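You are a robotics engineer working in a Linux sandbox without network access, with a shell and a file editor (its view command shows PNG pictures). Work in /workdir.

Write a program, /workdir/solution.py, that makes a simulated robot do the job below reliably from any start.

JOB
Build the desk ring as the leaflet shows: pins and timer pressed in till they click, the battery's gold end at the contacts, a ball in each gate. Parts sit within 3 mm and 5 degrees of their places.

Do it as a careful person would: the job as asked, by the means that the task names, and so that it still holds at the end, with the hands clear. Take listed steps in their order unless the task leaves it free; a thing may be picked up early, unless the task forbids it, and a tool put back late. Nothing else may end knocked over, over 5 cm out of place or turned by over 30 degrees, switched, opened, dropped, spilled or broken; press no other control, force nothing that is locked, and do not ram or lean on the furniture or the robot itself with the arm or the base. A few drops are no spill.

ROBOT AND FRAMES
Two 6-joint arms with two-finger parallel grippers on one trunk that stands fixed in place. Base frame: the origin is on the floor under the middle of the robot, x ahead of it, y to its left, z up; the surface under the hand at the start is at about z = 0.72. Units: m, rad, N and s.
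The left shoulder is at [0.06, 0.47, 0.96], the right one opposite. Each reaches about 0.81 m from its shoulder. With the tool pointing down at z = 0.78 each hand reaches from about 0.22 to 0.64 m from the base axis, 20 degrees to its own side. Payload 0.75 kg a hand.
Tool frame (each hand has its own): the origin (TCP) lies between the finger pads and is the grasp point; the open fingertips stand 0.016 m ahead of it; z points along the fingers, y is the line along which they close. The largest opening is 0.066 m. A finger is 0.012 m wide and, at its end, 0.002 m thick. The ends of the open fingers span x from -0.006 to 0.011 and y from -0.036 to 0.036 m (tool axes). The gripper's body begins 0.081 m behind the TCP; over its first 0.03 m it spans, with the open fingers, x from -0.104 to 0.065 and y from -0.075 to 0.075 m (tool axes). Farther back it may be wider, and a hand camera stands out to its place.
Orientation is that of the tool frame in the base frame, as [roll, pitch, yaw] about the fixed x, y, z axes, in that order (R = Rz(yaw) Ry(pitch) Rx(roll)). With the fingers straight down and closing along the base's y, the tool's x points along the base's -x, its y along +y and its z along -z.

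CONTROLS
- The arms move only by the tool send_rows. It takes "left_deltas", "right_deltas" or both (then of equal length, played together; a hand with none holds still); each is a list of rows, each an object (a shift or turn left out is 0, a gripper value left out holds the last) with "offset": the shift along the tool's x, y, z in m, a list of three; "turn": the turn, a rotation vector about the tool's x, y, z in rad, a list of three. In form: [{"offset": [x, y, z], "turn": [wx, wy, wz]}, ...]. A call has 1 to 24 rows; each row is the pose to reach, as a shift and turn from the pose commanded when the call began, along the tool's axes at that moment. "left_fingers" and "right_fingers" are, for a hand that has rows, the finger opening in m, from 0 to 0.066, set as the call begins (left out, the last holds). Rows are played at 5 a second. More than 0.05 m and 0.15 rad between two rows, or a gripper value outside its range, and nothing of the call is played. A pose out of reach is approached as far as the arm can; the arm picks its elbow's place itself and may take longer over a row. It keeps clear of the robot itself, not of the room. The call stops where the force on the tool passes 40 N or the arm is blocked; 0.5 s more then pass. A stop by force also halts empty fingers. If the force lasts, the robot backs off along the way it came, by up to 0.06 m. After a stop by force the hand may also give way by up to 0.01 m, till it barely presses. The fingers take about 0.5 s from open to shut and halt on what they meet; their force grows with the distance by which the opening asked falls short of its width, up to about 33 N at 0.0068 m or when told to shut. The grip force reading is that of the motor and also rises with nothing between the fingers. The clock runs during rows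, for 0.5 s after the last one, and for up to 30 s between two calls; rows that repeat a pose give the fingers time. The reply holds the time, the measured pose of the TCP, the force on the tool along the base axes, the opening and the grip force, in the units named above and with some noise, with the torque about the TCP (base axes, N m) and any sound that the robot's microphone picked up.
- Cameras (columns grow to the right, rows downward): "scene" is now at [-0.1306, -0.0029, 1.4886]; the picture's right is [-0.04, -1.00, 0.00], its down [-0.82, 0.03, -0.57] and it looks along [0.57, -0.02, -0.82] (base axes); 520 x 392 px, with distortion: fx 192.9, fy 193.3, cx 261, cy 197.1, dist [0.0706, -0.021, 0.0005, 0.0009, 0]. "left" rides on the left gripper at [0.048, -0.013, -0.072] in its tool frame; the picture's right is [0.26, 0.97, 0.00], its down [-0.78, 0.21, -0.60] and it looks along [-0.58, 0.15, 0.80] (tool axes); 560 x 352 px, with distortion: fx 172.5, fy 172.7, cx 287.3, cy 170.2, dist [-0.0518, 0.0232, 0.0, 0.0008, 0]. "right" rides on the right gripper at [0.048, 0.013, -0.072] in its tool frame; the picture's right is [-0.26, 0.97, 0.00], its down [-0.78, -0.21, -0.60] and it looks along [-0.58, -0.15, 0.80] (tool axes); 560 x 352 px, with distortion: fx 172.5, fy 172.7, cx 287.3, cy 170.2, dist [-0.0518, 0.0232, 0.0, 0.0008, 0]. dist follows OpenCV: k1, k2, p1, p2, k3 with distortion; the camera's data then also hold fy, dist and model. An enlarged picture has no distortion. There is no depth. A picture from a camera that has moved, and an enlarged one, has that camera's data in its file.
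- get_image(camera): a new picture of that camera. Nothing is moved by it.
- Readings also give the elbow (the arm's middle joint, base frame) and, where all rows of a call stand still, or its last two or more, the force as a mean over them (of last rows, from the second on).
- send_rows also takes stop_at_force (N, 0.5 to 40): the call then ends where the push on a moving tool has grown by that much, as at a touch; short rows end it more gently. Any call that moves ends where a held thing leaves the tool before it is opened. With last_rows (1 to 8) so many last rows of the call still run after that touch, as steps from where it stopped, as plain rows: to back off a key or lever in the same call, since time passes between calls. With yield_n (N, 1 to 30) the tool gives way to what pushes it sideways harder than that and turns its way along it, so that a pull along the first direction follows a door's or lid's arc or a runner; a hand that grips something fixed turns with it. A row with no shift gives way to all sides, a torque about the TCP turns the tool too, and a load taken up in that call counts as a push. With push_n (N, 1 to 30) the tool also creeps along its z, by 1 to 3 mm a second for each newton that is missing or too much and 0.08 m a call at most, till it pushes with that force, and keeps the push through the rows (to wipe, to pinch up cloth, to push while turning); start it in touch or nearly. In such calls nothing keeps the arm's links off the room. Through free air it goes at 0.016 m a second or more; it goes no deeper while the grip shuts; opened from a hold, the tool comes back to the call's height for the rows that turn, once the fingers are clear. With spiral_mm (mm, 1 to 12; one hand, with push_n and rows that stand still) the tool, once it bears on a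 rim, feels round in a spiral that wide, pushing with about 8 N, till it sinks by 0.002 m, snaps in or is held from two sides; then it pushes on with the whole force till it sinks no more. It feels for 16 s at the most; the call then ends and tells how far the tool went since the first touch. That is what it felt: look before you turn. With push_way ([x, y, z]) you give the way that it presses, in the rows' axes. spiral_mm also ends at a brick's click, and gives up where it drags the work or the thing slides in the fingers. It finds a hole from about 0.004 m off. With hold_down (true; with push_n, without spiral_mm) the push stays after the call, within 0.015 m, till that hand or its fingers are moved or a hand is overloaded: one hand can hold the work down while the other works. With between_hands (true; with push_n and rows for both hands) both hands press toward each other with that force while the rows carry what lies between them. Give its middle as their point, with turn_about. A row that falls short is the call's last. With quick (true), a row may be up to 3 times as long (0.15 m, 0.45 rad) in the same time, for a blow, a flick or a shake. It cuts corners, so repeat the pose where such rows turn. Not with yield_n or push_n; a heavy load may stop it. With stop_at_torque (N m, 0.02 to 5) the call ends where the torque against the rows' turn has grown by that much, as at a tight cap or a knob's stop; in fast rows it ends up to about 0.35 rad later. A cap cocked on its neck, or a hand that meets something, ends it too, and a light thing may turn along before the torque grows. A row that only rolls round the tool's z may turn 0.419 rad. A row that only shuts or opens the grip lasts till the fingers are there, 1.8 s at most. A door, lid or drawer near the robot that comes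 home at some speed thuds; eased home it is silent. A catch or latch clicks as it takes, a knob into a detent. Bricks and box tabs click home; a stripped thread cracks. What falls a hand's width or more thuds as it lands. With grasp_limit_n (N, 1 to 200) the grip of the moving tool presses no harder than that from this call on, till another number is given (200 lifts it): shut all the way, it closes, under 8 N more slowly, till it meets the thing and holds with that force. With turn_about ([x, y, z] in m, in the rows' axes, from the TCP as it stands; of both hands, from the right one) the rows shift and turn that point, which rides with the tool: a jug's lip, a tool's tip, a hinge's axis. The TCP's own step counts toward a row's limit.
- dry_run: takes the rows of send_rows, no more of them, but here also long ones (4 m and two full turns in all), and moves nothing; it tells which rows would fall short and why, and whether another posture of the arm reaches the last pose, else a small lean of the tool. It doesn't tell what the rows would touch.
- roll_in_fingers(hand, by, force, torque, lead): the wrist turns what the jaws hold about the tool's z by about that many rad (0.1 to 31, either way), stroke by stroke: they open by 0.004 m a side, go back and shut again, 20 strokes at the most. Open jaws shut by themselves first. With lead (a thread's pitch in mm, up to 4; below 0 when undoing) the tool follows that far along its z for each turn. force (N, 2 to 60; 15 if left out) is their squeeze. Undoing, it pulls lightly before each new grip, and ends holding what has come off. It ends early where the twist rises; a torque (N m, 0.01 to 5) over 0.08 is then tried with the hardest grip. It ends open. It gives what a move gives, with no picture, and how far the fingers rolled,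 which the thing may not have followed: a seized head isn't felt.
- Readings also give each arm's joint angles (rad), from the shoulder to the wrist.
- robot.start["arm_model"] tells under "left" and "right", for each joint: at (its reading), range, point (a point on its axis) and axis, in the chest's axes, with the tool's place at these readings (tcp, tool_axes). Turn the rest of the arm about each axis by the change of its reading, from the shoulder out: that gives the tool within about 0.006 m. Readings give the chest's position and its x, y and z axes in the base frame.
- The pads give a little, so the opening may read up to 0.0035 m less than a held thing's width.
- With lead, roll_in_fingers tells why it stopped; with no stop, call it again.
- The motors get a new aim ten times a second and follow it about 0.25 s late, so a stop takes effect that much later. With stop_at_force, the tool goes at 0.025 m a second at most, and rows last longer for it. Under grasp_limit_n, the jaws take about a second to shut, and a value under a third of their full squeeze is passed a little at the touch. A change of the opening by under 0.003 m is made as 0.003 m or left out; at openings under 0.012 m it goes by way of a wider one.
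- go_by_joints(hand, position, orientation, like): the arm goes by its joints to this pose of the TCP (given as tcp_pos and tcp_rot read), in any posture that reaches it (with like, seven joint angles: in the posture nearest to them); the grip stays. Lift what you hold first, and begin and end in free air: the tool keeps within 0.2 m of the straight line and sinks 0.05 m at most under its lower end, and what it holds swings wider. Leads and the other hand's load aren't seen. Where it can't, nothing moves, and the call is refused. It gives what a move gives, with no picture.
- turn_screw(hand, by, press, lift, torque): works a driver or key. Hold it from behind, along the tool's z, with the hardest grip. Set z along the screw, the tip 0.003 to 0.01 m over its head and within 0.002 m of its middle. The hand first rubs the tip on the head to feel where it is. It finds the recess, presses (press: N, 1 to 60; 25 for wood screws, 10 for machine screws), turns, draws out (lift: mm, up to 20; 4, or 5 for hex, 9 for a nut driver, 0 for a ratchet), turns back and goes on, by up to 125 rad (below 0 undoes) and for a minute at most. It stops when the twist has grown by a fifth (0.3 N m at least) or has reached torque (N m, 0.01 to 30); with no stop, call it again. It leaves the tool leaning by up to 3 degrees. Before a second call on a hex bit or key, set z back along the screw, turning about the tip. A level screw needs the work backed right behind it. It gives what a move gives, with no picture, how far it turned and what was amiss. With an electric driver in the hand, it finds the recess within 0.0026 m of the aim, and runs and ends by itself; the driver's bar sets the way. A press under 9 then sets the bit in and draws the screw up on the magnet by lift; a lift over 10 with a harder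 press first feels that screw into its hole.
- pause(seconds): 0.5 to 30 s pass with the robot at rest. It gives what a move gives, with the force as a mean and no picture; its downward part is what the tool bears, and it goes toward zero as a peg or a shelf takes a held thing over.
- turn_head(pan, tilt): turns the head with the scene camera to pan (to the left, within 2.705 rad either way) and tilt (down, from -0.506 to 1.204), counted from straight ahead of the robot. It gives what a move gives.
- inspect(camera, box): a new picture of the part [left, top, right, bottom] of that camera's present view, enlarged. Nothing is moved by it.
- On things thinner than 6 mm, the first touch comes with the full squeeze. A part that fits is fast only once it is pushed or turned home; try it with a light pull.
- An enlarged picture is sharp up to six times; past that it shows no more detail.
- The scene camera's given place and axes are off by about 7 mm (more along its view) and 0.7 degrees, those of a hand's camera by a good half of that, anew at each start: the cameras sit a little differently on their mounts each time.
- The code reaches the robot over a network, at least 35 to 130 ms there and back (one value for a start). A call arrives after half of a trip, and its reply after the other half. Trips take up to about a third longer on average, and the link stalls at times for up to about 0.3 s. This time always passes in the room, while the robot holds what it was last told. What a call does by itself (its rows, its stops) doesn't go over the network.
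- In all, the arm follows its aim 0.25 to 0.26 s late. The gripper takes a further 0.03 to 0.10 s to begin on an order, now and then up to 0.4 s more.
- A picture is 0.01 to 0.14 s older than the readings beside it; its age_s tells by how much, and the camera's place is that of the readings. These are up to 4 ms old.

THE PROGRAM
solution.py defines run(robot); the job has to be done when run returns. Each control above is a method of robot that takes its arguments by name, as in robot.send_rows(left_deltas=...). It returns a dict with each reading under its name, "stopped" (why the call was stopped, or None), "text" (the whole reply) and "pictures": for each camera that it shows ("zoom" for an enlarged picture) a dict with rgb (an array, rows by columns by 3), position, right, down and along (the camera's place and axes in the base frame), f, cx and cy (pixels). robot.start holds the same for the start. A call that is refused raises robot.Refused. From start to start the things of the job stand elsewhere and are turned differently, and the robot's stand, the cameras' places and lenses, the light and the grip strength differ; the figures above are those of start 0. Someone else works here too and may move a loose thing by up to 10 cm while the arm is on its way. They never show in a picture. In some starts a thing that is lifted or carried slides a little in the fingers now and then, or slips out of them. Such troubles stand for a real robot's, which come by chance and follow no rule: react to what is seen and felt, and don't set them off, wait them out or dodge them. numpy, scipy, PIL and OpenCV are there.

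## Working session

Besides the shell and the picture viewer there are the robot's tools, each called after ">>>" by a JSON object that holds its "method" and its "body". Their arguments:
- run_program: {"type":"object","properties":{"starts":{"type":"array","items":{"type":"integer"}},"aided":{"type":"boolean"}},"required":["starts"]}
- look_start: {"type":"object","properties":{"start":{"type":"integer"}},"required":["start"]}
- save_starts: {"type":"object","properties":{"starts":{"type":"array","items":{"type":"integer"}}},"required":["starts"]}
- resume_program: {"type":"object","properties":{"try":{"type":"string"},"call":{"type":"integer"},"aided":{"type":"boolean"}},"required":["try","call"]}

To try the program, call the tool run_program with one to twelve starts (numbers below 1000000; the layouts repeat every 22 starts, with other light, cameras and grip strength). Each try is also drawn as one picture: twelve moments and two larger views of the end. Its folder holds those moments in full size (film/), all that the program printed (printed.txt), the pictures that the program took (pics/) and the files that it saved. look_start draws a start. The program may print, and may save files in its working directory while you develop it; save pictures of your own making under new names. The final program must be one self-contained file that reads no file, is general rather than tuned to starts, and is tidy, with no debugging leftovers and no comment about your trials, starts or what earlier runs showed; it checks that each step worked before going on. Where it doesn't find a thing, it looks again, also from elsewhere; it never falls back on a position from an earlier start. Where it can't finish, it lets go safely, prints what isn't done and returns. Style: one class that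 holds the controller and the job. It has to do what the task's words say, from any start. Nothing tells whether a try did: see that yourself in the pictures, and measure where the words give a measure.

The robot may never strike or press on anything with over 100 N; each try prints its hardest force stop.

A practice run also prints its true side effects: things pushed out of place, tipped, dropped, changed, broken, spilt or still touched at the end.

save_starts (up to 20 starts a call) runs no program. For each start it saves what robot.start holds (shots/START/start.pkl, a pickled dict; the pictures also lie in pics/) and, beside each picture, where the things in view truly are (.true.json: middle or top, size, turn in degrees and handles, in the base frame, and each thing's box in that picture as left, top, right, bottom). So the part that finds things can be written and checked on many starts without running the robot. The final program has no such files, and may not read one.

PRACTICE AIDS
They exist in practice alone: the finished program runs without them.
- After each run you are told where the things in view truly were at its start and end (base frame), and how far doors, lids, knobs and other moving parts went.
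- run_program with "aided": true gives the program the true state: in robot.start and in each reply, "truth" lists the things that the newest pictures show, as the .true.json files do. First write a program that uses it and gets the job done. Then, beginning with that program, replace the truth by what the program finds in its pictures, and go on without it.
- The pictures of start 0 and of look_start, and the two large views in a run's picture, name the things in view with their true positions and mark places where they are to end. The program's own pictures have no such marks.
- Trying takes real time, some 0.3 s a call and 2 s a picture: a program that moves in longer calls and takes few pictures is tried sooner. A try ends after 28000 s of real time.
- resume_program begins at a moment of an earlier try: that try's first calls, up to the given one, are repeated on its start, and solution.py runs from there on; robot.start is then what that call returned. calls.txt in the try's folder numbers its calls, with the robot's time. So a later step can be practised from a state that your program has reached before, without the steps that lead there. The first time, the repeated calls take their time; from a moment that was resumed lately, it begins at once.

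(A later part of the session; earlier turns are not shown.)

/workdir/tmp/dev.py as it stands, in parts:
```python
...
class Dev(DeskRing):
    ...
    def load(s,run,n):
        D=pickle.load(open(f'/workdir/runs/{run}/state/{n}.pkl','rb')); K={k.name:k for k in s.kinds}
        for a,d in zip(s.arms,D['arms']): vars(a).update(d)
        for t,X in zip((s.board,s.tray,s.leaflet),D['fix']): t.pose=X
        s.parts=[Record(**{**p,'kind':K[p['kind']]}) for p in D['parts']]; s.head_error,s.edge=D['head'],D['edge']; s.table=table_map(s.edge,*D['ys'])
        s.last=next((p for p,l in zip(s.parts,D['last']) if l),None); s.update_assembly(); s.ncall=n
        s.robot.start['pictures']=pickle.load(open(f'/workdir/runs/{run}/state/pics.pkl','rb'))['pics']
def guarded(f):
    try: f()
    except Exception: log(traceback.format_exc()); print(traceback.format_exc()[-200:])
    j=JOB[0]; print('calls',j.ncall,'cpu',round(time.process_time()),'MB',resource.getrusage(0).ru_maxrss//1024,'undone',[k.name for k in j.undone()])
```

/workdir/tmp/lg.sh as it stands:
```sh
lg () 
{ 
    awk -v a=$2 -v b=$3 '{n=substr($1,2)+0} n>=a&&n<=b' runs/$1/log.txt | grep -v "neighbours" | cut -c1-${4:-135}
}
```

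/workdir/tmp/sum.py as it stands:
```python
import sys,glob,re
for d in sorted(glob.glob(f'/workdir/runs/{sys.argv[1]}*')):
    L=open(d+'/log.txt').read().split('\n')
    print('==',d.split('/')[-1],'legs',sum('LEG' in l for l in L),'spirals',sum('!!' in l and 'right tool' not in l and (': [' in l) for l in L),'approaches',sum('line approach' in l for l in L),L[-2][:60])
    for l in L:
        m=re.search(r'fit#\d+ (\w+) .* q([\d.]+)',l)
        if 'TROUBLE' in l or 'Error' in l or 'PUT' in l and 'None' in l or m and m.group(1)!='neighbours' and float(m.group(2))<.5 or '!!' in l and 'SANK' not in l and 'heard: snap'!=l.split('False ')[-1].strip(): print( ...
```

>>> {"method": "run_program", "body": {"starts": [83,76,80,63,70], "aided": true}}

```text
start 83: the program ran to its end; ended at 594 s after 336 calls; force stops 0; side effects: none; picture: runs/033_start83/film.png
truly, at the start (base frame, m): ring board middle [0.5, -0.038, 0.732], turned -87.0 degrees; coil block middle [0.786, -0.377, 0.743], turned -147.0 degrees; gate block middle [0.693, -0.203, 0.735], turned 1.0 degrees; coil block middle [0.596, -0.398, 0.743], turned 177.0 degrees; gate block middle [0.683, -0.326, 0.735], turned -154.0 degrees; grey ring curve middle [0.41, 0.205, 0.734], turned -87.0 degrees; green ring curve middle [0.529, 0.196, 0.734], turned -115.0 degrees; grey ring curve middle [0.654, 0.175, 0.734], turned 85.0 degrees; green ring curve middle [0.432, 0.365, 0.734], turned 109.0 degrees; runner ball middle [0.379, -0.244, 0.728], turned 13.0 degrees; runner ball middle [0.382, -0.343, 0.728], turned -61.0 degrees; battery pack middle [0.585, 0.39, 0.729], turned -34.0 degrees; ring pin middle [0.563, -0.199, 0.728], turned -101.0 degrees; ring pin middle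 [0.47, -0.283, 0.74], turned -90.0 degrees; ring pin middle [0.47, -0.331, 0.74], turned -90.0 degrees; ring pin middle [0.514, -0.37, 0.728], turned -12.0 degrees
truly, at the end (base frame, m): ring board middle [0.458, -0.043, 0.732], turned -91.0 degrees; coil block middle [0.361, -0.042, 0.757], turned 89.0 degrees; gate block middle [0.456, -0.14, 0.749], turned 0.0 degrees; coil block middle [0.554, -0.044, 0.757], turned 89.0 degrees; gate block middle [0.459, 0.054, 0.749], turned -1.0 degrees; grey ring curve middle [0.537, -0.125, 0.748], turned -136.0 degrees; green ring curve middle [0.529, 0.196, 0.734], turned -115.0 degrees; grey ring curve middle [0.648, 0.153, 0.734], turned 64.0 degrees; green ring curve middle [0.432, 0.365, 0.734], turned 109.0 degrees; runner ball middle [0.379, -0.244, 0.728], turned 13.0 degrees; runner ball middle [0.382, -0.343, 0.728], turned -61.0 degrees; battery pack middle [0.585, 0.39, 0.729], turned -34.0 degrees; ring pin middle [0.563, -0.199, 0.728], turned -101.0 degrees; ring pin middle [0.47, -0.283, 0.74], turned -90.0 degrees; ring pin middle [0.47, -0.331, 0.74], turned -90.0 degrees; lap timer middle [0.415, -0.467, 0.734], turned 106.0 degrees
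205 Looking again: the right arm was stopped in row 9 (right hand): the held thing left the tool; the commanded pose is now the measured one.
206 Looking again: the grey curve has slipped out.
246 Looking again: the left arm was stopped in row 6 (left hand): the held thing left the tool; the commanded pose is now the measured one.
247 Looking again: the grey curve has slipped out.
264 Looking again: no hand can get a grey curve to its place.
277 Looking again: no hand can get a grey curve to its place.
288 Looking again: no hand can get a grey curve to its place.
302 Looking again: no hand can get a grey curve to its place.
336 Looking again: no hand can get a grey curve to its place.
Not done: grey curve, green curve, pin, timer, battery, ball.
calls 336 cpu 192 MB 501 undone ['grey curve', 'green curve', 'pin', 'timer', 'battery', 'ball']

start 76: the program ran to its end; ended at 393 s after 245 calls; force stops 0; side effects: none; picture: runs/033_start76/film.png
truly, at the start (base frame, m): ring board middle [0.552, -0.009, 0.732], turned -88.0 degrees; coil block middle [0.647, -0.192, 0.743], turned -124.0 degrees; gate block middle [0.567, -0.2, 0.735], turned -87.0 degrees; coil block middle [0.572, -0.302, 0.743], turned -25.0 degrees; gate block middle [0.743, -0.272, 0.735], turned 179.0 degrees; grey ring curve middle [0.407, 0.223, 0.734], turned -72.0 degrees; green ring curve middle [0.552, 0.218, 0.734], turned -115.0 degrees; grey ring curve middle [0.692, 0.308, 0.734], turned 73.0 degrees; green ring curve middle [0.557, 0.396, 0.734], turned 71.0 degrees; runner ball middle [0.419, -0.178, 0.748], turned 5.0 degrees; runner ball middle [0.435, -0.268, 0.748], turned -19.0 degrees; battery pack middle [0.431, 0.418, 0.729], turned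 -89.0 degrees; ring pin middle [0.484, -0.187, 0.74], turned -95.0 degrees; ring pin middle [0.48, -0.234, 0.74], turned -95.0 degrees; ring pin middle [0.475, -0.282, 0.74], turned -95.0 degrees; ring pin middle [0.482, -0.45, 0.728], turned -17.0 degrees
truly, at the end (base frame, m): ring board middle [0.458, -0.015, 0.732], turned -92.0 degrees; coil block middle [0.361, -0.011, 0.757], turned -92.0 degrees; gate block middle [0.462, 0.082, 0.749], turned -2.0 degrees; coil block middle [0.555, -0.019, 0.757], turned 88.0 degrees; gate block middle [0.784, -0.244, 0.735], turned 175.0 degrees; grey ring curve middle [0.407, 0.223, 0.734], turned -72.0 degrees; green ring curve middle [0.552, 0.218, 0.734], turned -115.0 degrees; grey ring curve middle [0.692, 0.308, 0.734], turned 73.0 degrees; green ring curve middle [0.557, 0.396, 0.734], turned 71.0 degrees; runner ball middle [0.419, -0.178, 0.748], turned 5.0 degrees; runner ball middle [0.435, -0.268, 0.748], turned -19.0 degrees; battery pack middle [0.431, 0.418, 0.729], turned -89.0 degrees; ring pin middle [0.484, -0.187, 0.74], turned -95.0 degrees; ring pin middle [0.48, -0.234, 0.74], turned -95.0 degrees; ring pin middle [0.475, -0.282, 0.74], turned -95.0 degrees; ring pin middle [0.482, -0.45, 0.728], turned -17.0 degrees
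133 Looking again: a gate block is not where it was.
146 Looking again: no hand can get over the gate block.
157 Looking again: no hand can get over the gate block.
168 Looking again: no hand can get over the gate block.
179 Looking again: no hand can get over the gate block.
190 Looking again: no hand can get over the gate block.
201 Looking again: no hand can get over the gate block.
212 Looking again: no hand can get over the gate block.
223 Looking again: no hand can get over the gate block.
234 Looking again: no hand can get over the gate block.
245 Looking again: no hand can get over the gate block.
Not done: gate block, grey curve, green curve, pin, timer, battery, ball.
calls 245 cpu 196 MB 502 undone ['gate block', 'grey curve', 'green curve', 'pin', 'timer', 'battery', 'ball']

start 80: the program ran to its end; ended at 909 s after 491 calls; force stops 0; side effects: none; picture: runs/033_start80/film.png
truly, at the start (base frame, m): ring board middle [0.456, 0.013, 0.732], turned -88.0 degrees; coil block middle [0.702, -0.246, 0.743], turned -8.0 degrees; gate block middle [0.457, -0.183, 0.735], turned -53.0 degrees; coil block middle [0.456, -0.445, 0.743], turned 123.0 degrees; gate block middle [0.495, -0.303, 0.735], turned -124.0 degrees; grey ring curve middle [0.326, 0.247, 0.734], turned -88.0 degrees; green ring curve middle [0.431, 0.241, 0.734], turned -99.0 degrees; grey ring curve middle [0.547, 0.24, 0.734], turned -92.0 degrees; green ring curve middle [0.521, 0.409, 0.734], turned -72.0 degrees; runner ball middle [0.287, -0.126, 0.728], turned 97.0 degrees; runner ball middle [0.283, -0.211, 0.728], turned 95.0 degrees; battery pack middle [0.313, 0.396, 0.729], turned 78.0 degrees; ring pin middle [0.337, -0.14, 0.728], turned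 133.0 degrees; ring pin middle [0.37, -0.233, 0.74], turned -90.0 degrees; ring pin middle [0.37, -0.281, 0.74], turned -90.0 degrees; ring pin middle [0.419, -0.259, 0.728], turned 161.0 degrees
truly, at the end (base frame, m): ring board middle [0.373, 0.019, 0.732], turned -89.0 degrees; coil block middle [0.276, 0.018, 0.757], turned 91.0 degrees; gate block middle [0.374, -0.078, 0.749], turned 1.0 degrees; coil block middle [0.469, 0.02, 0.757], turned 91.0 degrees; gate block middle [0.371, 0.117, 0.749], turned 1.0 degrees; grey ring curve middle [0.291, 0.098, 0.748], turned 46.0 degrees; green ring curve middle [0.452, 0.101, 0.748], turned -44.0 degrees; grey ring curve middle [0.454, -0.06, 0.748], turned -134.0 degrees; green ring curve middle [0.293, -0.062, 0.748], turned 136.0 degrees; runner ball middle [0.371, 0.117, 0.76], turned 94.0 degrees; battery pack middle [0.339, 0.019, 0.743], turned -89.0 degrees; ring pin middle [0.271, 0.118, 0.742], turned -20.0 degrees; ring pin middle [0.274, -0.083, 0.742], turned -178.0 degrees; ring pin middle [0.475, -0.08, 0.742], turned -73.0 degrees; ring pin middle [0.472, 0.121, 0.742], turned 77.0 degrees; lap timer middle [0.405, 0.019, 0.749], turned -89.0 degrees
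The desk ring is built.
calls 491 cpu 192 MB 533 undone []

start 63: the program ran to its end; ended at 907 s after 471 calls; force stops 0; side effects: none; picture: runs/033_start63/film.png
truly, at the start (base frame, m): ring board middle [0.536, -0.006, 0.732], turned -86.0 degrees; coil block middle [0.649, -0.234, 0.743], turned -108.0 degrees; gate block middle [0.559, -0.261, 0.735], turned -179.0 degrees; coil block middle [0.705, -0.373, 0.743], turned 141.0 degrees; gate block middle [0.546, -0.376, 0.735], turned -3.0 degrees; grey ring curve middle [0.407, 0.362, 0.734], turned 35.0 degrees; green ring curve middle [0.566, 0.268, 0.734], turned -126.0 degrees; grey ring curve middle [0.404, 0.208, 0.734], turned -36.0 degrees; green ring curve middle [0.65, 0.434, 0.734], turned 5.0 degrees; runner ball middle [0.414, -0.188, 0.748], turned 172.0 degrees; runner ball middle [0.417, -0.31, 0.748], turned 132.0 degrees; battery pack middle [0.538, 0.425, 0.729], turned 111.0 degrees; ring pin middle [0.521, -0.207, 0.728], turned 115.0 degrees; ring pin middle [0.463, -0.234, 0.74], turned -90.0 degrees; ring pin middle [0.464, -0.282, 0.74], turned -90.0 degrees; ring pin middle [0.464, -0.33, 0.74], turned -90.0 degrees
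truly, at the end (base frame, m): ring board middle [0.457, -0.014, 0.732], turned -92.0 degrees; coil block middle [0.554, -0.017, 0.757], turned -92.0 degrees; gate block middle [0.461, 0.084, 0.749], turned -2.0 degrees; coil block middle [0.36, -0.01, 0.757], turned 88.0 degrees; gate block middle [0.454, -0.111, 0.748], turned 178.0 degrees; grey ring curve middle [0.535, -0.097, 0.748], turned -137.0 degrees; green ring curve middle [0.374, -0.091, 0.748], turned 133.0 degrees; grey ring curve middle [0.38, 0.07, 0.748], turned 43.0 degrees; green ring curve middle [0.541, 0.064, 0.748], turned -47.0 degrees; runner ball middle [0.461, 0.084, 0.76], turned -95.0 degrees; runner ball middle [0.454, -0.111, 0.76], turned 111.0 degrees; battery pack middle [0.423, -0.012, 0.743], turned -92.0 degrees; ring pin middle [0.562, 0.083, 0.742], turned 75.0 degrees; ring pin middle [0.36, 0.091, 0.742], turned -158.0 degrees; ring pin middle [0.353, -0.11, 0.742], turned -123.0 degrees; ring pin middle [0.554, -0.118, 0.742], turned 85.0 degrees
The desk ring is built.
calls 471 cpu 168 MB 594 undone []

start 70: the program ran to its end; ended at 1039 s after 541 calls; force stops 0; side effects: none; picture: runs/033_start70/film.png
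truly, at the start (base frame, m): ring board middle [0.45, 0.113, 0.732], turned -89.0 degrees; coil block middle [0.633, -0.172, 0.743], turned -102.0 degrees; gate block middle [0.502, -0.121, 0.735], turned -121.0 degrees; coil block middle [0.509, -0.299, 0.743], turned 2.0 degrees; gate block middle [0.459, -0.217, 0.735], turned -94.0 degrees; grey ring curve middle [0.334, 0.324, 0.734], turned -80.0 degrees; green ring curve middle [0.475, 0.351, 0.734], turned -104.0 degrees; grey ring curve middle [0.658, 0.414, 0.734], turned -69.0 degrees; green ring curve middle [0.465, 0.538, 0.734], turned 87.0 degrees; runner ball middle [0.274, -0.015, 0.728], turned 40.0 degrees; runner ball middle [0.259, -0.123, 0.728], turned -8.0 degrees; battery pack middle [0.29, 0.463, 0.729], turned -13.0 degrees; ring pin middle [0.425, -0.067, 0.728], turned 14.0 degrees; ring pin middle [0.37, -0.133, 0.74], turned -90.0 degrees; ring pin middle [0.37, -0.181, 0.74], turned -90.0 degrees; ring pin middle [0.522, -0.216, 0.728], turned 53.0 degrees
truly, at the end (base frame, m): ring board middle [0.369, 0.13, 0.732], turned -90.0 degrees; coil block middle [0.466, 0.131, 0.757], turned 91.0 degrees; gate block middle [0.37, 0.033, 0.748], turned -180.0 degrees; coil block middle [0.272, 0.13, 0.757], turned -89.0 degrees; gate block middle [0.368, 0.227, 0.748], turned 0.0 degrees; grey ring curve middle [0.45, 0.05, 0.748], turned -135.0 degrees; green ring curve middle [0.289, 0.05, 0.748], turned 136.0 degrees; grey ring curve middle [0.288, 0.21, 0.748], turned 45.0 degrees; green ring curve middle [0.449, 0.211, 0.748], turned -44.0 degrees; runner ball middle [0.37, 0.034, 0.76], turned -118.0 degrees; runner ball middle [0.368, 0.227, 0.76], turned -161.0 degrees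; battery pack middle [0.336, 0.13, 0.743], turned -90.0 degrees; ring pin middle [0.469, 0.232, 0.742], turned 49.0 degrees; ring pin middle [0.27, 0.029, 0.742], turned -75.0 degrees; ring pin middle [0.268, 0.23, 0.742], turned 178.0 degrees; lap timer middle [0.401, 0.131, 0.749], turned -90.0 degrees
83 Looking again: a coil block is not where it was.
The desk ring is built.
calls 541 cpu 202 MB 602 undone []
```

```bash
cd /workdir && . tmp/lg.sh && lg 033_start76 120 160 200; python tmp/sum.py 033 | grep -v "no hand can"
```

```text
[120 84s]   fit#25 eld gate block q0.80 n421 [ 0.2 -0.1  0.3][0.1 0.1 0. ]
[120 85s]   fit#26 fixture board q0.78 n730 [-0.1 -1.4  0.1][-0.  -0.   0.1]
[121 85s]   line approach [ 0.1  0.4 -0.8][ 0.1  0.2 -0. ] F [ 0.8 -0.3  0.3] w41.1 
[122 85s]   line insert [0.1 0.6 0.3][ 0. -0.  0.] F [ 3.1 -2.5 16.6] w41.1 [-0. -0. -5.]
[125 85s]   line let_go [-0.3 -0.3 -3.9][ 0.   0.2 -0. ] F [-0.8  1.8 -3. ] w56.1 
[127 85s]   fit#27 > gate block q0.77 n450 [ 0.  -0.1 -0.2][ 0.1 -0.3  0. ]
[127 87s]   fit#28 fixture board q0.77 n588 [-0.4 -0.2 -0.8][ 0. -0. -0.]
[127 87s] PUT gate block seat 0 [0.3 0.1 0.7][ 0.1 -0.2  0.1]
[127 87s] LEG gate block right cost 6.1 from [ 738.9 -263.9  720. ] tilt 37 w 36.0 hold [26.6  0.  27.9] skew [0. 0. 0.] to [ 448.9 -107.   734. ]
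[129 88s]   travel left [ 300.  600. 1030.] [ 0.6  0.6 -5.1][-0.4  1.   0. ]
[131 88s]   travel right [ 712.3 -263.6  807.9] [-0.  -1.2 -2.7][-0.1  0.4 -0.1]
[133 88s]   fit#29 > gate block q0.04 n450 [ 1.6  0.4 -0. ][ 0.1  0.1 -0.9]
[133 89s] TROUBLE a gate block is not where it was 
[135 89s]   travel right [ 300. -600. 1030.] [ 1.9 -1.  -4.6][ 0.3  0.6 -0. ]
[146 95s] SURVEY edge 0.338 board [451.7 -10. ] -92 missing [] [('gree', 539, 227, 720), ('gree', 552, 401, 720), ('batt', 421, 424, 720), ('time', 366, -350, 720), ('grey', 394, 227, 720), ('grey', 6
[146 95s] TROUBLE no hand can get over the gate block 
[157 126s] SURVEY edge 0.338 board [451.7 -10. ] -92 missing [] [('gree', 539, 227, 720), ('gree', 552, 401, 720), ('gate', 780, -236, 720), ('batt', 421, 424, 720), ('time', 366, -349, 720), ('grey',
[157 126s] TROUBLE no hand can get over the gate block 
== 033_start63 legs 21 spirals 2 approaches 52 [471 168s] SURVEY edge 0.356 board [469.3  -1.8] -92 missing
   [126 72s] PUT gate block seat None [-62.  -21.6   0.2][-0.1  0.1 76.3]
   [163 80s] PUT grey curve seat None [ -20.  -175.7    1.4][-0.   0.6 90.1]
   [174 81s]   fit#45 eld grey curve q0.48 n450 [-0.4 -1.2 -1.5][ 0.1  0.4 -0.1]
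   [174 82s]   fit#49 eld grey curve q0.49 n426 [-0.6 -1.3 -1.5][ 0.1  0.5 -0.2]
   [304 130s] PUT pin seat None [-84.3 -51.7   1.5][ 87.7 -23.5   2.2]
   [324 138s] PUT pin seat None [  8.1 107.9 -12.4][-45.1  78.8  -0. ]
   [440 163s] PUT ball seat None [ -2.3 -50.8 -20.2][ 0.5 -0.4  0.7]
== 033_start70 legs 25 spirals 2 approaches 57 [541 202s] SURVEY edge 0.25 board [374.7 135.6] -89 missing 
   [83 63s] TROUBLE a coil block is not where it was 
   [113 71s] PUT coil block seat None [ 26.5 -92.   -0.6][-0.2 -0.4 89.3]
   [168 83s] PUT gate block seat None [ -42.2 -145.2    6.1][ 0.2  0.1 89.5]
   [287 120s] PUT pin seat None [  99.7 -114.2   -0.7][0.2 0.2 1.2]
   [325 133s] PUT pin seat None [  97.2 -112.6   -0.5][ 0.4 -0.2 -3.8]
   [366 147s] PUT pin seat None [  43.5 -149.5    8.3][-89.   22.8  -1.3]
   [387 167s] PUT pin seat None [  74.2 -198.3    7.6][-87.4 -24.6  -1.3]
   [462 189s] PUT timer seat None [ -69.1 -225.6    3.1][ -0.1   2.3 178.9]
   [108 83s] PUT gate block seat None [-58.2 -16.4   0.9][ 0.1  0.1 46.4]
   [133 89s] TROUBLE a gate block is not where it was 
== 033_start80 legs 23 spirals 0 approaches 57 [491 192s] SURVEY edge 0.254 board [382.6  24.5] -90 missing
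   [129 89s] PUT gate block seat None [-78.9  12.6   0.6][-0.1 -0.  44.6]
   [161 98s] PUT grey curve seat None [-176.8  -18.6   -0.1][  0.    0.  -89.6]
   [282 131s] PUT pin seat None [111.2  59.3   2.2][45.7 78.4  0.4]
   [303 139s] PUT pin seat None [ 24.9  54.6 -11.7][-64.4  63.1  -1.3]
   [337 157s] PUT pin seat None [  50.  -133.5    8.2][44.4 78.9 -0.8]
   [411 178s] PUT timer seat None [ -47.3 -205.     3.4][-1.1  0.4 89.8]
   [93 77s] PUT coil block seat None [  88.8 -337.7    6.8][ 1.1 -1.7 29.5]
   [125 83s] PUT gate block seat None [-61.2 -18.4   0.5][  0.1  -0.1 -89.9]
   [181 97s] PUT grey curve seat None [-15.3  15.2   0.8][ 0.3  0.3 -0. ]
   [197 102s] PUT grey curve seat None [  38.3 -306.2  -13.9][ -0.3  -0.1 104.8]
   [205 102s]   !! send_rows True stopped in row 9 (right hand): the held thing left the tool; CM
   [205 102s] TROUBLE the right arm was stopped in row 9 (right hand): the held thing left the tool; the commanded pose is now the measured one 
   [206 102s] TROUBLE the grey curve has slipped out 
   [246 132s]   !! send_rows True stopped in row 6 (left hand): the held thing left the tool; CM
   [246 132s] TROUBLE the left arm was stopped in row 6 (left hand): the held thing left the tool; the commanded pose is now the measured one 
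   [247 132s] TROUBLE the grey curve has slipped out 
   [264 157s] PUT grey curve seat None [266.9 121.  -13.5][-0.2  0.1 19.9]
   [302 187s] PUT grey curve seat None [266.8 121.1 -13.6][ 0.5  0.4 20. ]
```

View /workdir/runs/033_start76/film.png

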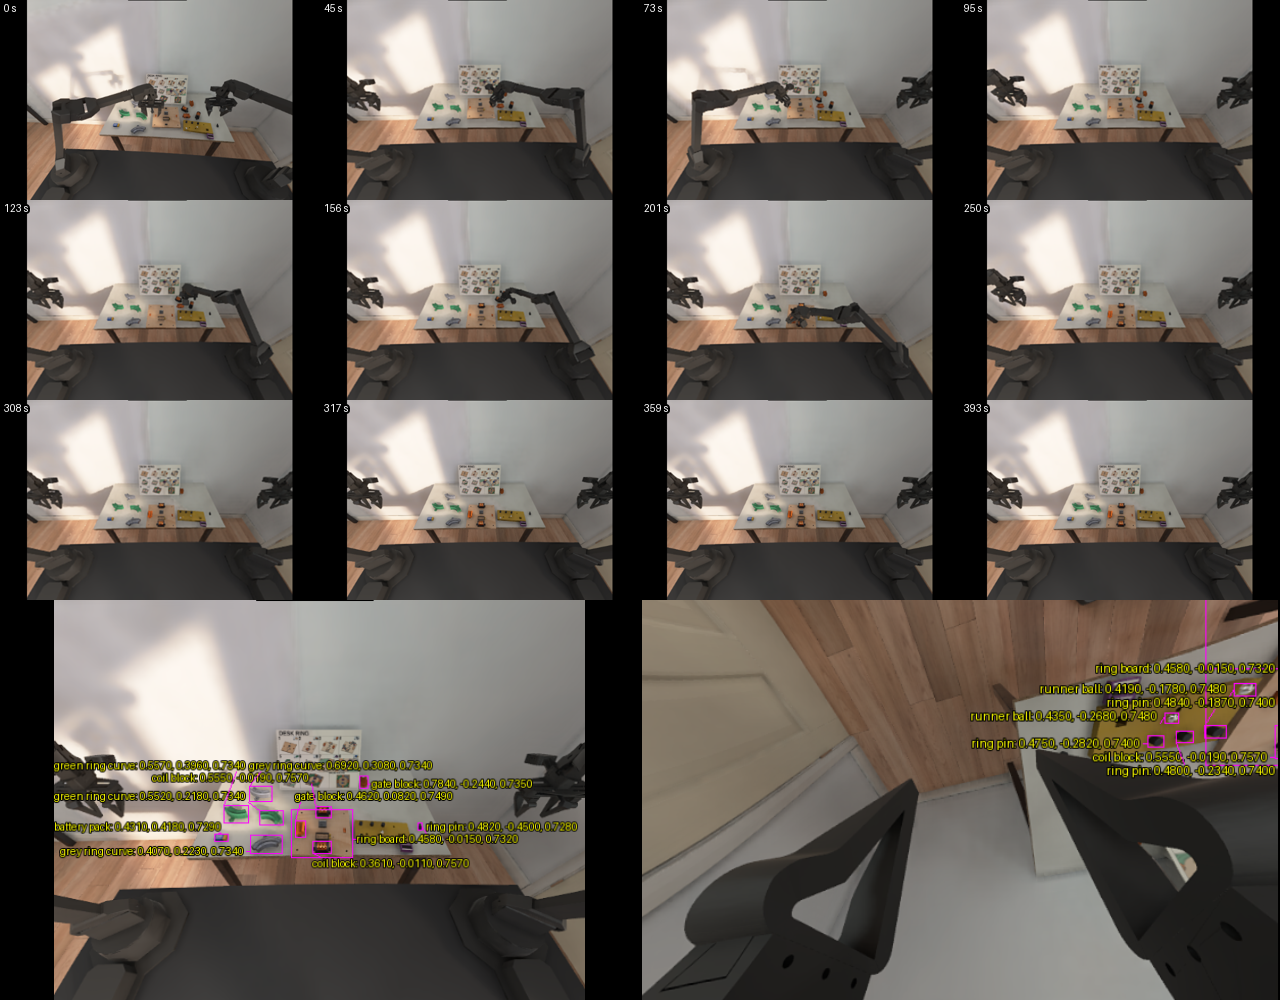

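```bash
cd /workdir && sed -n 146,147p runs/033_start76/calls.txt | cut -c1-150; sed -n 260,261p runs/033_start83/calls.txt | cut -c1-150; cat > solution.py <<'E'
exec(open('/workdir/tmp/dev.py').read())
os.environ['KEEP']='1'
def run(robot):
    s=Dev(robot); far=robot.start['time']<330
    s.load(*(('033_start76',146) if far else ('033_start83',260)))
    s.kinds_all=s.kinds; und=s.undone; name='gate block' if far else 'grey curve'
    s.undone=lambda:[k for k in und() if k.name==name]
    guarded(s.all)
E
```

```text
146 269.0 s inspect
147 275.5 s turn_head
260 480.1 s inspect
261 508.9 s send_rows
```

>>> {"method": "resume_program", "body": {"try": "033_start76", "call": 146, "aided": true}}

```text
start 76: the program ran to its end; ended at 850 s after 290 calls; force stops 0; side effects: none; picture: runs/034_start76/film.png
truly, at the start (base frame, m): ring board middle [0.552, -0.009, 0.732], turned -88.0 degrees; coil block middle [0.647, -0.192, 0.743], turned -124.0 degrees; gate block middle [0.567, -0.2, 0.735], turned -87.0 degrees; coil block middle [0.572, -0.302, 0.743], turned -25.0 degrees; gate block middle [0.743, -0.272, 0.735], turned 179.0 degrees; grey ring curve middle [0.407, 0.223, 0.734], turned -72.0 degrees; green ring curve middle [0.552, 0.218, 0.734], turned -115.0 degrees; grey ring curve middle [0.692, 0.308, 0.734], turned 73.0 degrees; green ring curve middle [0.557, 0.396, 0.734], turned 71.0 degrees; runner ball middle [0.419, -0.178, 0.748], turned 5.0 degrees; runner ball middle [0.435, -0.268, 0.748], turned -19.0 degrees; battery pack middle [0.431, 0.418, 0.729], turned -89.0 degrees; ring pin middle [0.484, -0.187, 0.74], turned -95.0 degrees; ring pin middle [0.48, -0.234, 0.74], turned -95.0 degrees;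 ring pin middle [0.475, -0.282, 0.74], turned -95.0 degrees; ring pin middle [0.482, -0.45, 0.728], turned -17.0 degrees
truly, at the end (base frame, m): ring board middle [0.458, -0.015, 0.732], turned -92.0 degrees; coil block middle [0.361, -0.011, 0.757], turned -92.0 degrees; gate block middle [0.462, 0.082, 0.749], turned -2.0 degrees; coil block middle [0.555, -0.019, 0.757], turned 88.0 degrees; gate block middle [0.789, -0.239, 0.735], turned 165.0 degrees; grey ring curve middle [0.407, 0.223, 0.734], turned -72.0 degrees; green ring curve middle [0.552, 0.218, 0.734], turned -115.0 degrees; grey ring curve middle [0.692, 0.308, 0.734], turned 73.0 degrees; green ring curve middle [0.557, 0.396, 0.734], turned 71.0 degrees; runner ball middle [0.419, -0.178, 0.748], turned 5.0 degrees; runner ball middle [0.435, -0.268, 0.748], turned -19.0 degrees; battery pack middle [0.431, 0.418, 0.729], turned -89.0 degrees; ring pin middle [0.484, -0.187, 0.74], turned -95.0 degrees; ring pin middle [0.48, -0.234, 0.74], turned -95.0 degrees; ring pin middle [0.475, -0.282, 0.74], turned -95.0 degrees; ring pin middle [0.482, -0.45, 0.728], turned -17.0 degrees
425 Looking again: no hand can get over the gate block.
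436 Looking again: no hand can get over the gate block.
Not done: gate block.
calls 436 cpu 617 MB 448 undone ['gate block']
```

>>> {"method": "resume_program", "body": {"try": "033_start83", "call": 260, "aided": true}}

```text
start 83: the program ran to its end; ended at 551 s after 47 calls; force stops 0; side effects: none; picture: runs/035_start83/film.png
truly, at the start (base frame, m): ring board middle [0.5, -0.038, 0.732], turned -87.0 degrees; coil block middle [0.786, -0.377, 0.743], turned -147.0 degrees; gate block middle [0.693, -0.203, 0.735], turned 1.0 degrees; coil block middle [0.596, -0.398, 0.743], turned 177.0 degrees; gate block middle [0.683, -0.326, 0.735], turned -154.0 degrees; grey ring curve middle [0.41, 0.205, 0.734], turned -87.0 degrees; green ring curve middle [0.529, 0.196, 0.734], turned -115.0 degrees; grey ring curve middle [0.654, 0.175, 0.734], turned 85.0 degrees; green ring curve middle [0.432, 0.365, 0.734], turned 109.0 degrees; runner ball middle [0.379, -0.244, 0.728], turned 13.0 degrees; runner ball middle [0.382, -0.343, 0.728], turned -61.0 degrees; battery pack middle [0.585, 0.39, 0.729], turned -34.0 degrees; ring pin middle [0.563, -0.199, 0.728], turned -101.0 degrees; ring pin middle [0.47, -0.283, 0.74], turned -90.0 degrees; ring pin middle [0.47, -0.331, 0.74], turned -90.0 degrees; ring pin middle [0.514, -0.37, 0.728], turned -12.0 degrees
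truly, at the end (base frame, m): ring board middle [0.458, -0.043, 0.732], turned -91.0 degrees; coil block middle [0.36, -0.042, 0.757], turned 90.0 degrees; gate block middle [0.456, -0.14, 0.749], turned 0.0 degrees; coil block middle [0.554, -0.044, 0.757], turned 89.0 degrees; gate block middle [0.459, 0.054, 0.749], turned -1.0 degrees; grey ring curve middle [0.537, -0.125, 0.748], turned -136.0 degrees; green ring curve middle [0.526, 0.197, 0.734], turned -116.0 degrees; grey ring curve middle [0.378, 0.039, 0.748], turned 44.0 degrees; green ring curve middle [0.432, 0.365, 0.734], turned 109.0 degrees; runner ball middle [0.379, -0.244, 0.728], turned 13.0 degrees; runner ball middle [0.382, -0.343, 0.728], turned -61.0 degrees; battery pack middle [0.585, 0.39, 0.729], turned -34.0 degrees; ring pin middle [0.563, -0.199, 0.728], turned -101.0 degrees; ring pin middle [0.47, -0.283, 0.74], turned -90.0 degrees; ring pin middle [0.47, -0.331, 0.74], turned -90.0 degrees; lap timer middle [0.415, -0.467, 0.734], turned 106.0 degrees
The desk ring is built.
calls 307 cpu 23 MB 438 undone []
```

```bash
cd /workdir; . tmp/lg.sh; lg 035_start83 260 290 150; echo; lg 034_start76 146 215 150 | grep -v "travel right \[ 300"
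```

```text
[261 4s]   travel left [640.  164.9 805.1] [-2.5  0.2 -3.7][0.1 0.5 0. ]
[263 5s]   fit#1 > grey curve q0.61 n450 [-1.   2.1  0.3][0.5 0.3 0.1]
[264 5s]   line draw_along [-0.4 -0.1  0.7][-0.  -0.1  0.1] F [-6.1  2.6  2.3] w0.0 
[265 5s]   line draw_along [ 1.6 -0.9  4.6][-0.3 -0.4  0.1] F [ 3.5 -0.1 10.1] w0.0 [-0.  -0.  -2.5]
[266 5s]   line draw_along [ 0.8 -1.6  2.1][-0.3 -0.2 -0.2] F [ 5.2 -3.   3.1] w0.0 
[267 5s]   line draw_along [-1.4  0.7 -6.4][ 0.3  0.5 -0. ] F [-0.4  0.1 -3.1] w0.0 
[268 5s]   travel left [ 300.  600. 1030.] [ 2.2 -1.8 -5.2][-0.5  0.8 -0.1]
[279 15s] SURVEY edge 0.342 board [456.3 -35.3] -90 missing [] [('gree', 519, 209, 720), ('gree', 429, 376, 720), ('batt', 576, 401, 720), ('time', 41
[279 15s] LEG grey curve left cost 2.7 from [587.2 221.  720. ] tilt 23 w 36.3 hold [17.1 -1.9 29. ] skew [0. 0. 0.] to [379.8  41.2 734. ]
[280 15s]   travel left [597.6 234.7 809. ] [-0.7 -1.1 -1.4][-0.3  0.1  0.1]
[282 16s]   fit#2 > grey curve q0.61 n450 [-1.6  2.1  0.7][0.4 0.2 0. ]
[283 16s]   line approach [-1.   0.5 -0.8][-0.1  0.3 -0.1] F [-5.3  3.9  2.1] w50.0 
[285 16s]   line take [-1.9  1.2 -6.3][0.2 0.6 0.2] F [ 0.9 -0.6 -3.3] w36.2 
[286 16s]   travel left [393.3  51.9 823. ] [-1.8 -0.5  0. ][-0.   0.2 -0.2]
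[288 16s]   fit#4 eld grey curve q0.61 n415 [0.2 0.8 0. ][0.6 0.6 0.1]
[288 17s]   fit#5 eld grey curve q0.63 n420 [-0.   0.6  0. ][0.5 0.6 0.3]
[288 17s]   fit#6 eld grey curve q0.71 n433 [-0.1  0.2  0.5][0.3 0.4 0.8]
[288 17s]   fit#7 eld grey curve q0.63 n435 [0.7 1.3 0.1][ 0.5  0.5 -0.4]
[288 17s]   fit#8 eld grey curve q0.60 n433 [-0.4 -0.1  0. ][0.5 0.7 0.8]
[288 18s]   fit#9 fixture board q0.76 n537 [-0.1  0.8  0.4][ 0.  0. -0.]
[289 18s]   line approach [-1.6 -0.5 -1.3][-0.1  0.1  0.1] F [-2.5  5.7  0.4] w36.2 
[290 18s]   line insert [ 0.  -0.7 -0.1][ 0.  -0.  -0.2] F [ 0.  -0.2 12.3] w36.2 [-0. -0. -5.]

[147 3s]   travel right [ 749.3 -250.   809.8] [-0.6 -1.  -2.7][-0.2  0.4  0.1]
[149 4s]   fit#1 > gate block q0.68 n450 [-0.4  0.3 -0.6][0.1 0.1 0.5]
[150 4s]   line draw_along [-0.4 -0.9 -2.2][-0.1  0.4  0. ] F [-4.8 -0.5  4. ] w0.0 
[151 4s]   line draw_along [1.8 0.2 2.8][ 0.5 -0.4 -0.3] F [3.3 0.9 8.5] w0.0 [-0.  -0.  -2.5]
[152 4s]   line draw_along [ -7.3  -2.5 -17.6][-0.5  1.9 -0. ] F [ 5.4  0.8 -3.1] w0.0 
[153 4s]   line draw_along [-2.  -0.9 -7.7][-0.2  0.7  0.1] F [-0.1  0.2 -2.8] w0.0 
[165 9s] SURVEY edge 0.338 board [451.7 -10. ] -92 missing [] [('gree', 539, 227, 720), ('gree', 552, 401, 720), ('batt', 421, 424, 720), ('time', 366
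[166 9s]   travel right [ 744.8 -253.9  809.2] [-1.5 -0.1 -2.3][-0.3  0.3  0.3]
[168 9s]   fit#2 > gate block q0.68 n450 [-0.3  0.7 -0.3][0.  0.  0.4]
[169 10s]   line draw_along [-0.8 -1.  -2.5][-0.1  0.3 -0.1] F [-4.4 -1.3  2.3] w0.0 
[170 10s]   line draw_along [-0.1 -1.3 -1.1][-0.  -0.1  0.1] F [1.5 0.1 5.7] w0.0 [-0.  -0.  -2.5]
[171 10s]   line draw_along [ -6.9  -2.3 -16.1][-0.5  1.7  0. ] F [ 6.9  1.3 -2.9] w0.0 
[172 10s]   line draw_along [-2.6 -0.3 -7. ][-0.1  0.8  0.4] F [-0.5 -0.6 -2.2] w0.0 
[184 14s] SURVEY edge 0.338 board [451.7 -10. ] -92 missing [] [('gree', 539, 227, 720), ('gree', 552, 401, 720), ('batt', 421, 424, 720), ('time', 36
[185 15s]   travel right [ 749.3 -249.4  809.8] [ 0.3 -0.6 -0.9][-0.2  0.3  0.1]
[187 15s]   fit#3 > gate block q0.68 n450 [-0.6  0.4 -1. ][0.1 0.2 0.3]
[188 15s]   line draw_along [-0.2 -1.4 -1.5][-0.1  0.3 -0.1] F [-3.6 -0.3  3.2] w0.0 
[189 15s]   line draw_along [ 0.9 -1.4  1.8][-0.  -0.2  0. ] F [-1.1 -0.9  8.1] w0.0 [-0.  -0.  -2.5]
[190 15s]   line draw_along [ -7.   -1.7 -16.9][-0.4  1.8  0.2] F [ 6.3  2.2 -3. ] w0.0 
[191 15s]   line draw_along [-2.  -0.5 -6.2][-0.1  0.6  0.3] F [ 0.4 -0.2 -3.4] w0.0 
[203 41s] SURVEY edge 0.338 board [451.7 -10. ] -92 missing [] [('gree', 539, 227, 720), ('gree', 552, 401, 720), ('gate', 782, -234, 720), ('batt', 4
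[204 42s]   travel right [ 746.6 -244.8  811.2] [-0.8 -0.9 -4.5][-0.2  0.3  0.2]
[206 42s]   fit#4 > gate block q0.61 n450 [-0.6 -2.  -1. ][-0.2  0.4 -0.1]
[207 42s]   line draw_along [-0.5 -1.7 -1.7][-0.2  0.4 -0.2] F [-6.7 -3.8  2.7] w0.0 
[208 42s]   line draw_along [ 0.3 -1.2 -0.6][-0.2 -0.1  0.1] F [-3.5 -2.2 10.8] w0.0 [-0.  -0.  -2.5]
[209 42s]   line draw_along [ -7.5  -2.3 -17.9][-0.6  2.   0.1] F [ 5.4  1.4 -2.1] w0.0 
[210 42s]   line draw_along [-2.3 -1.4 -6.4][-0.5  0.6  0.2] F [-1.   0.2 -2.5] w0.0 
```

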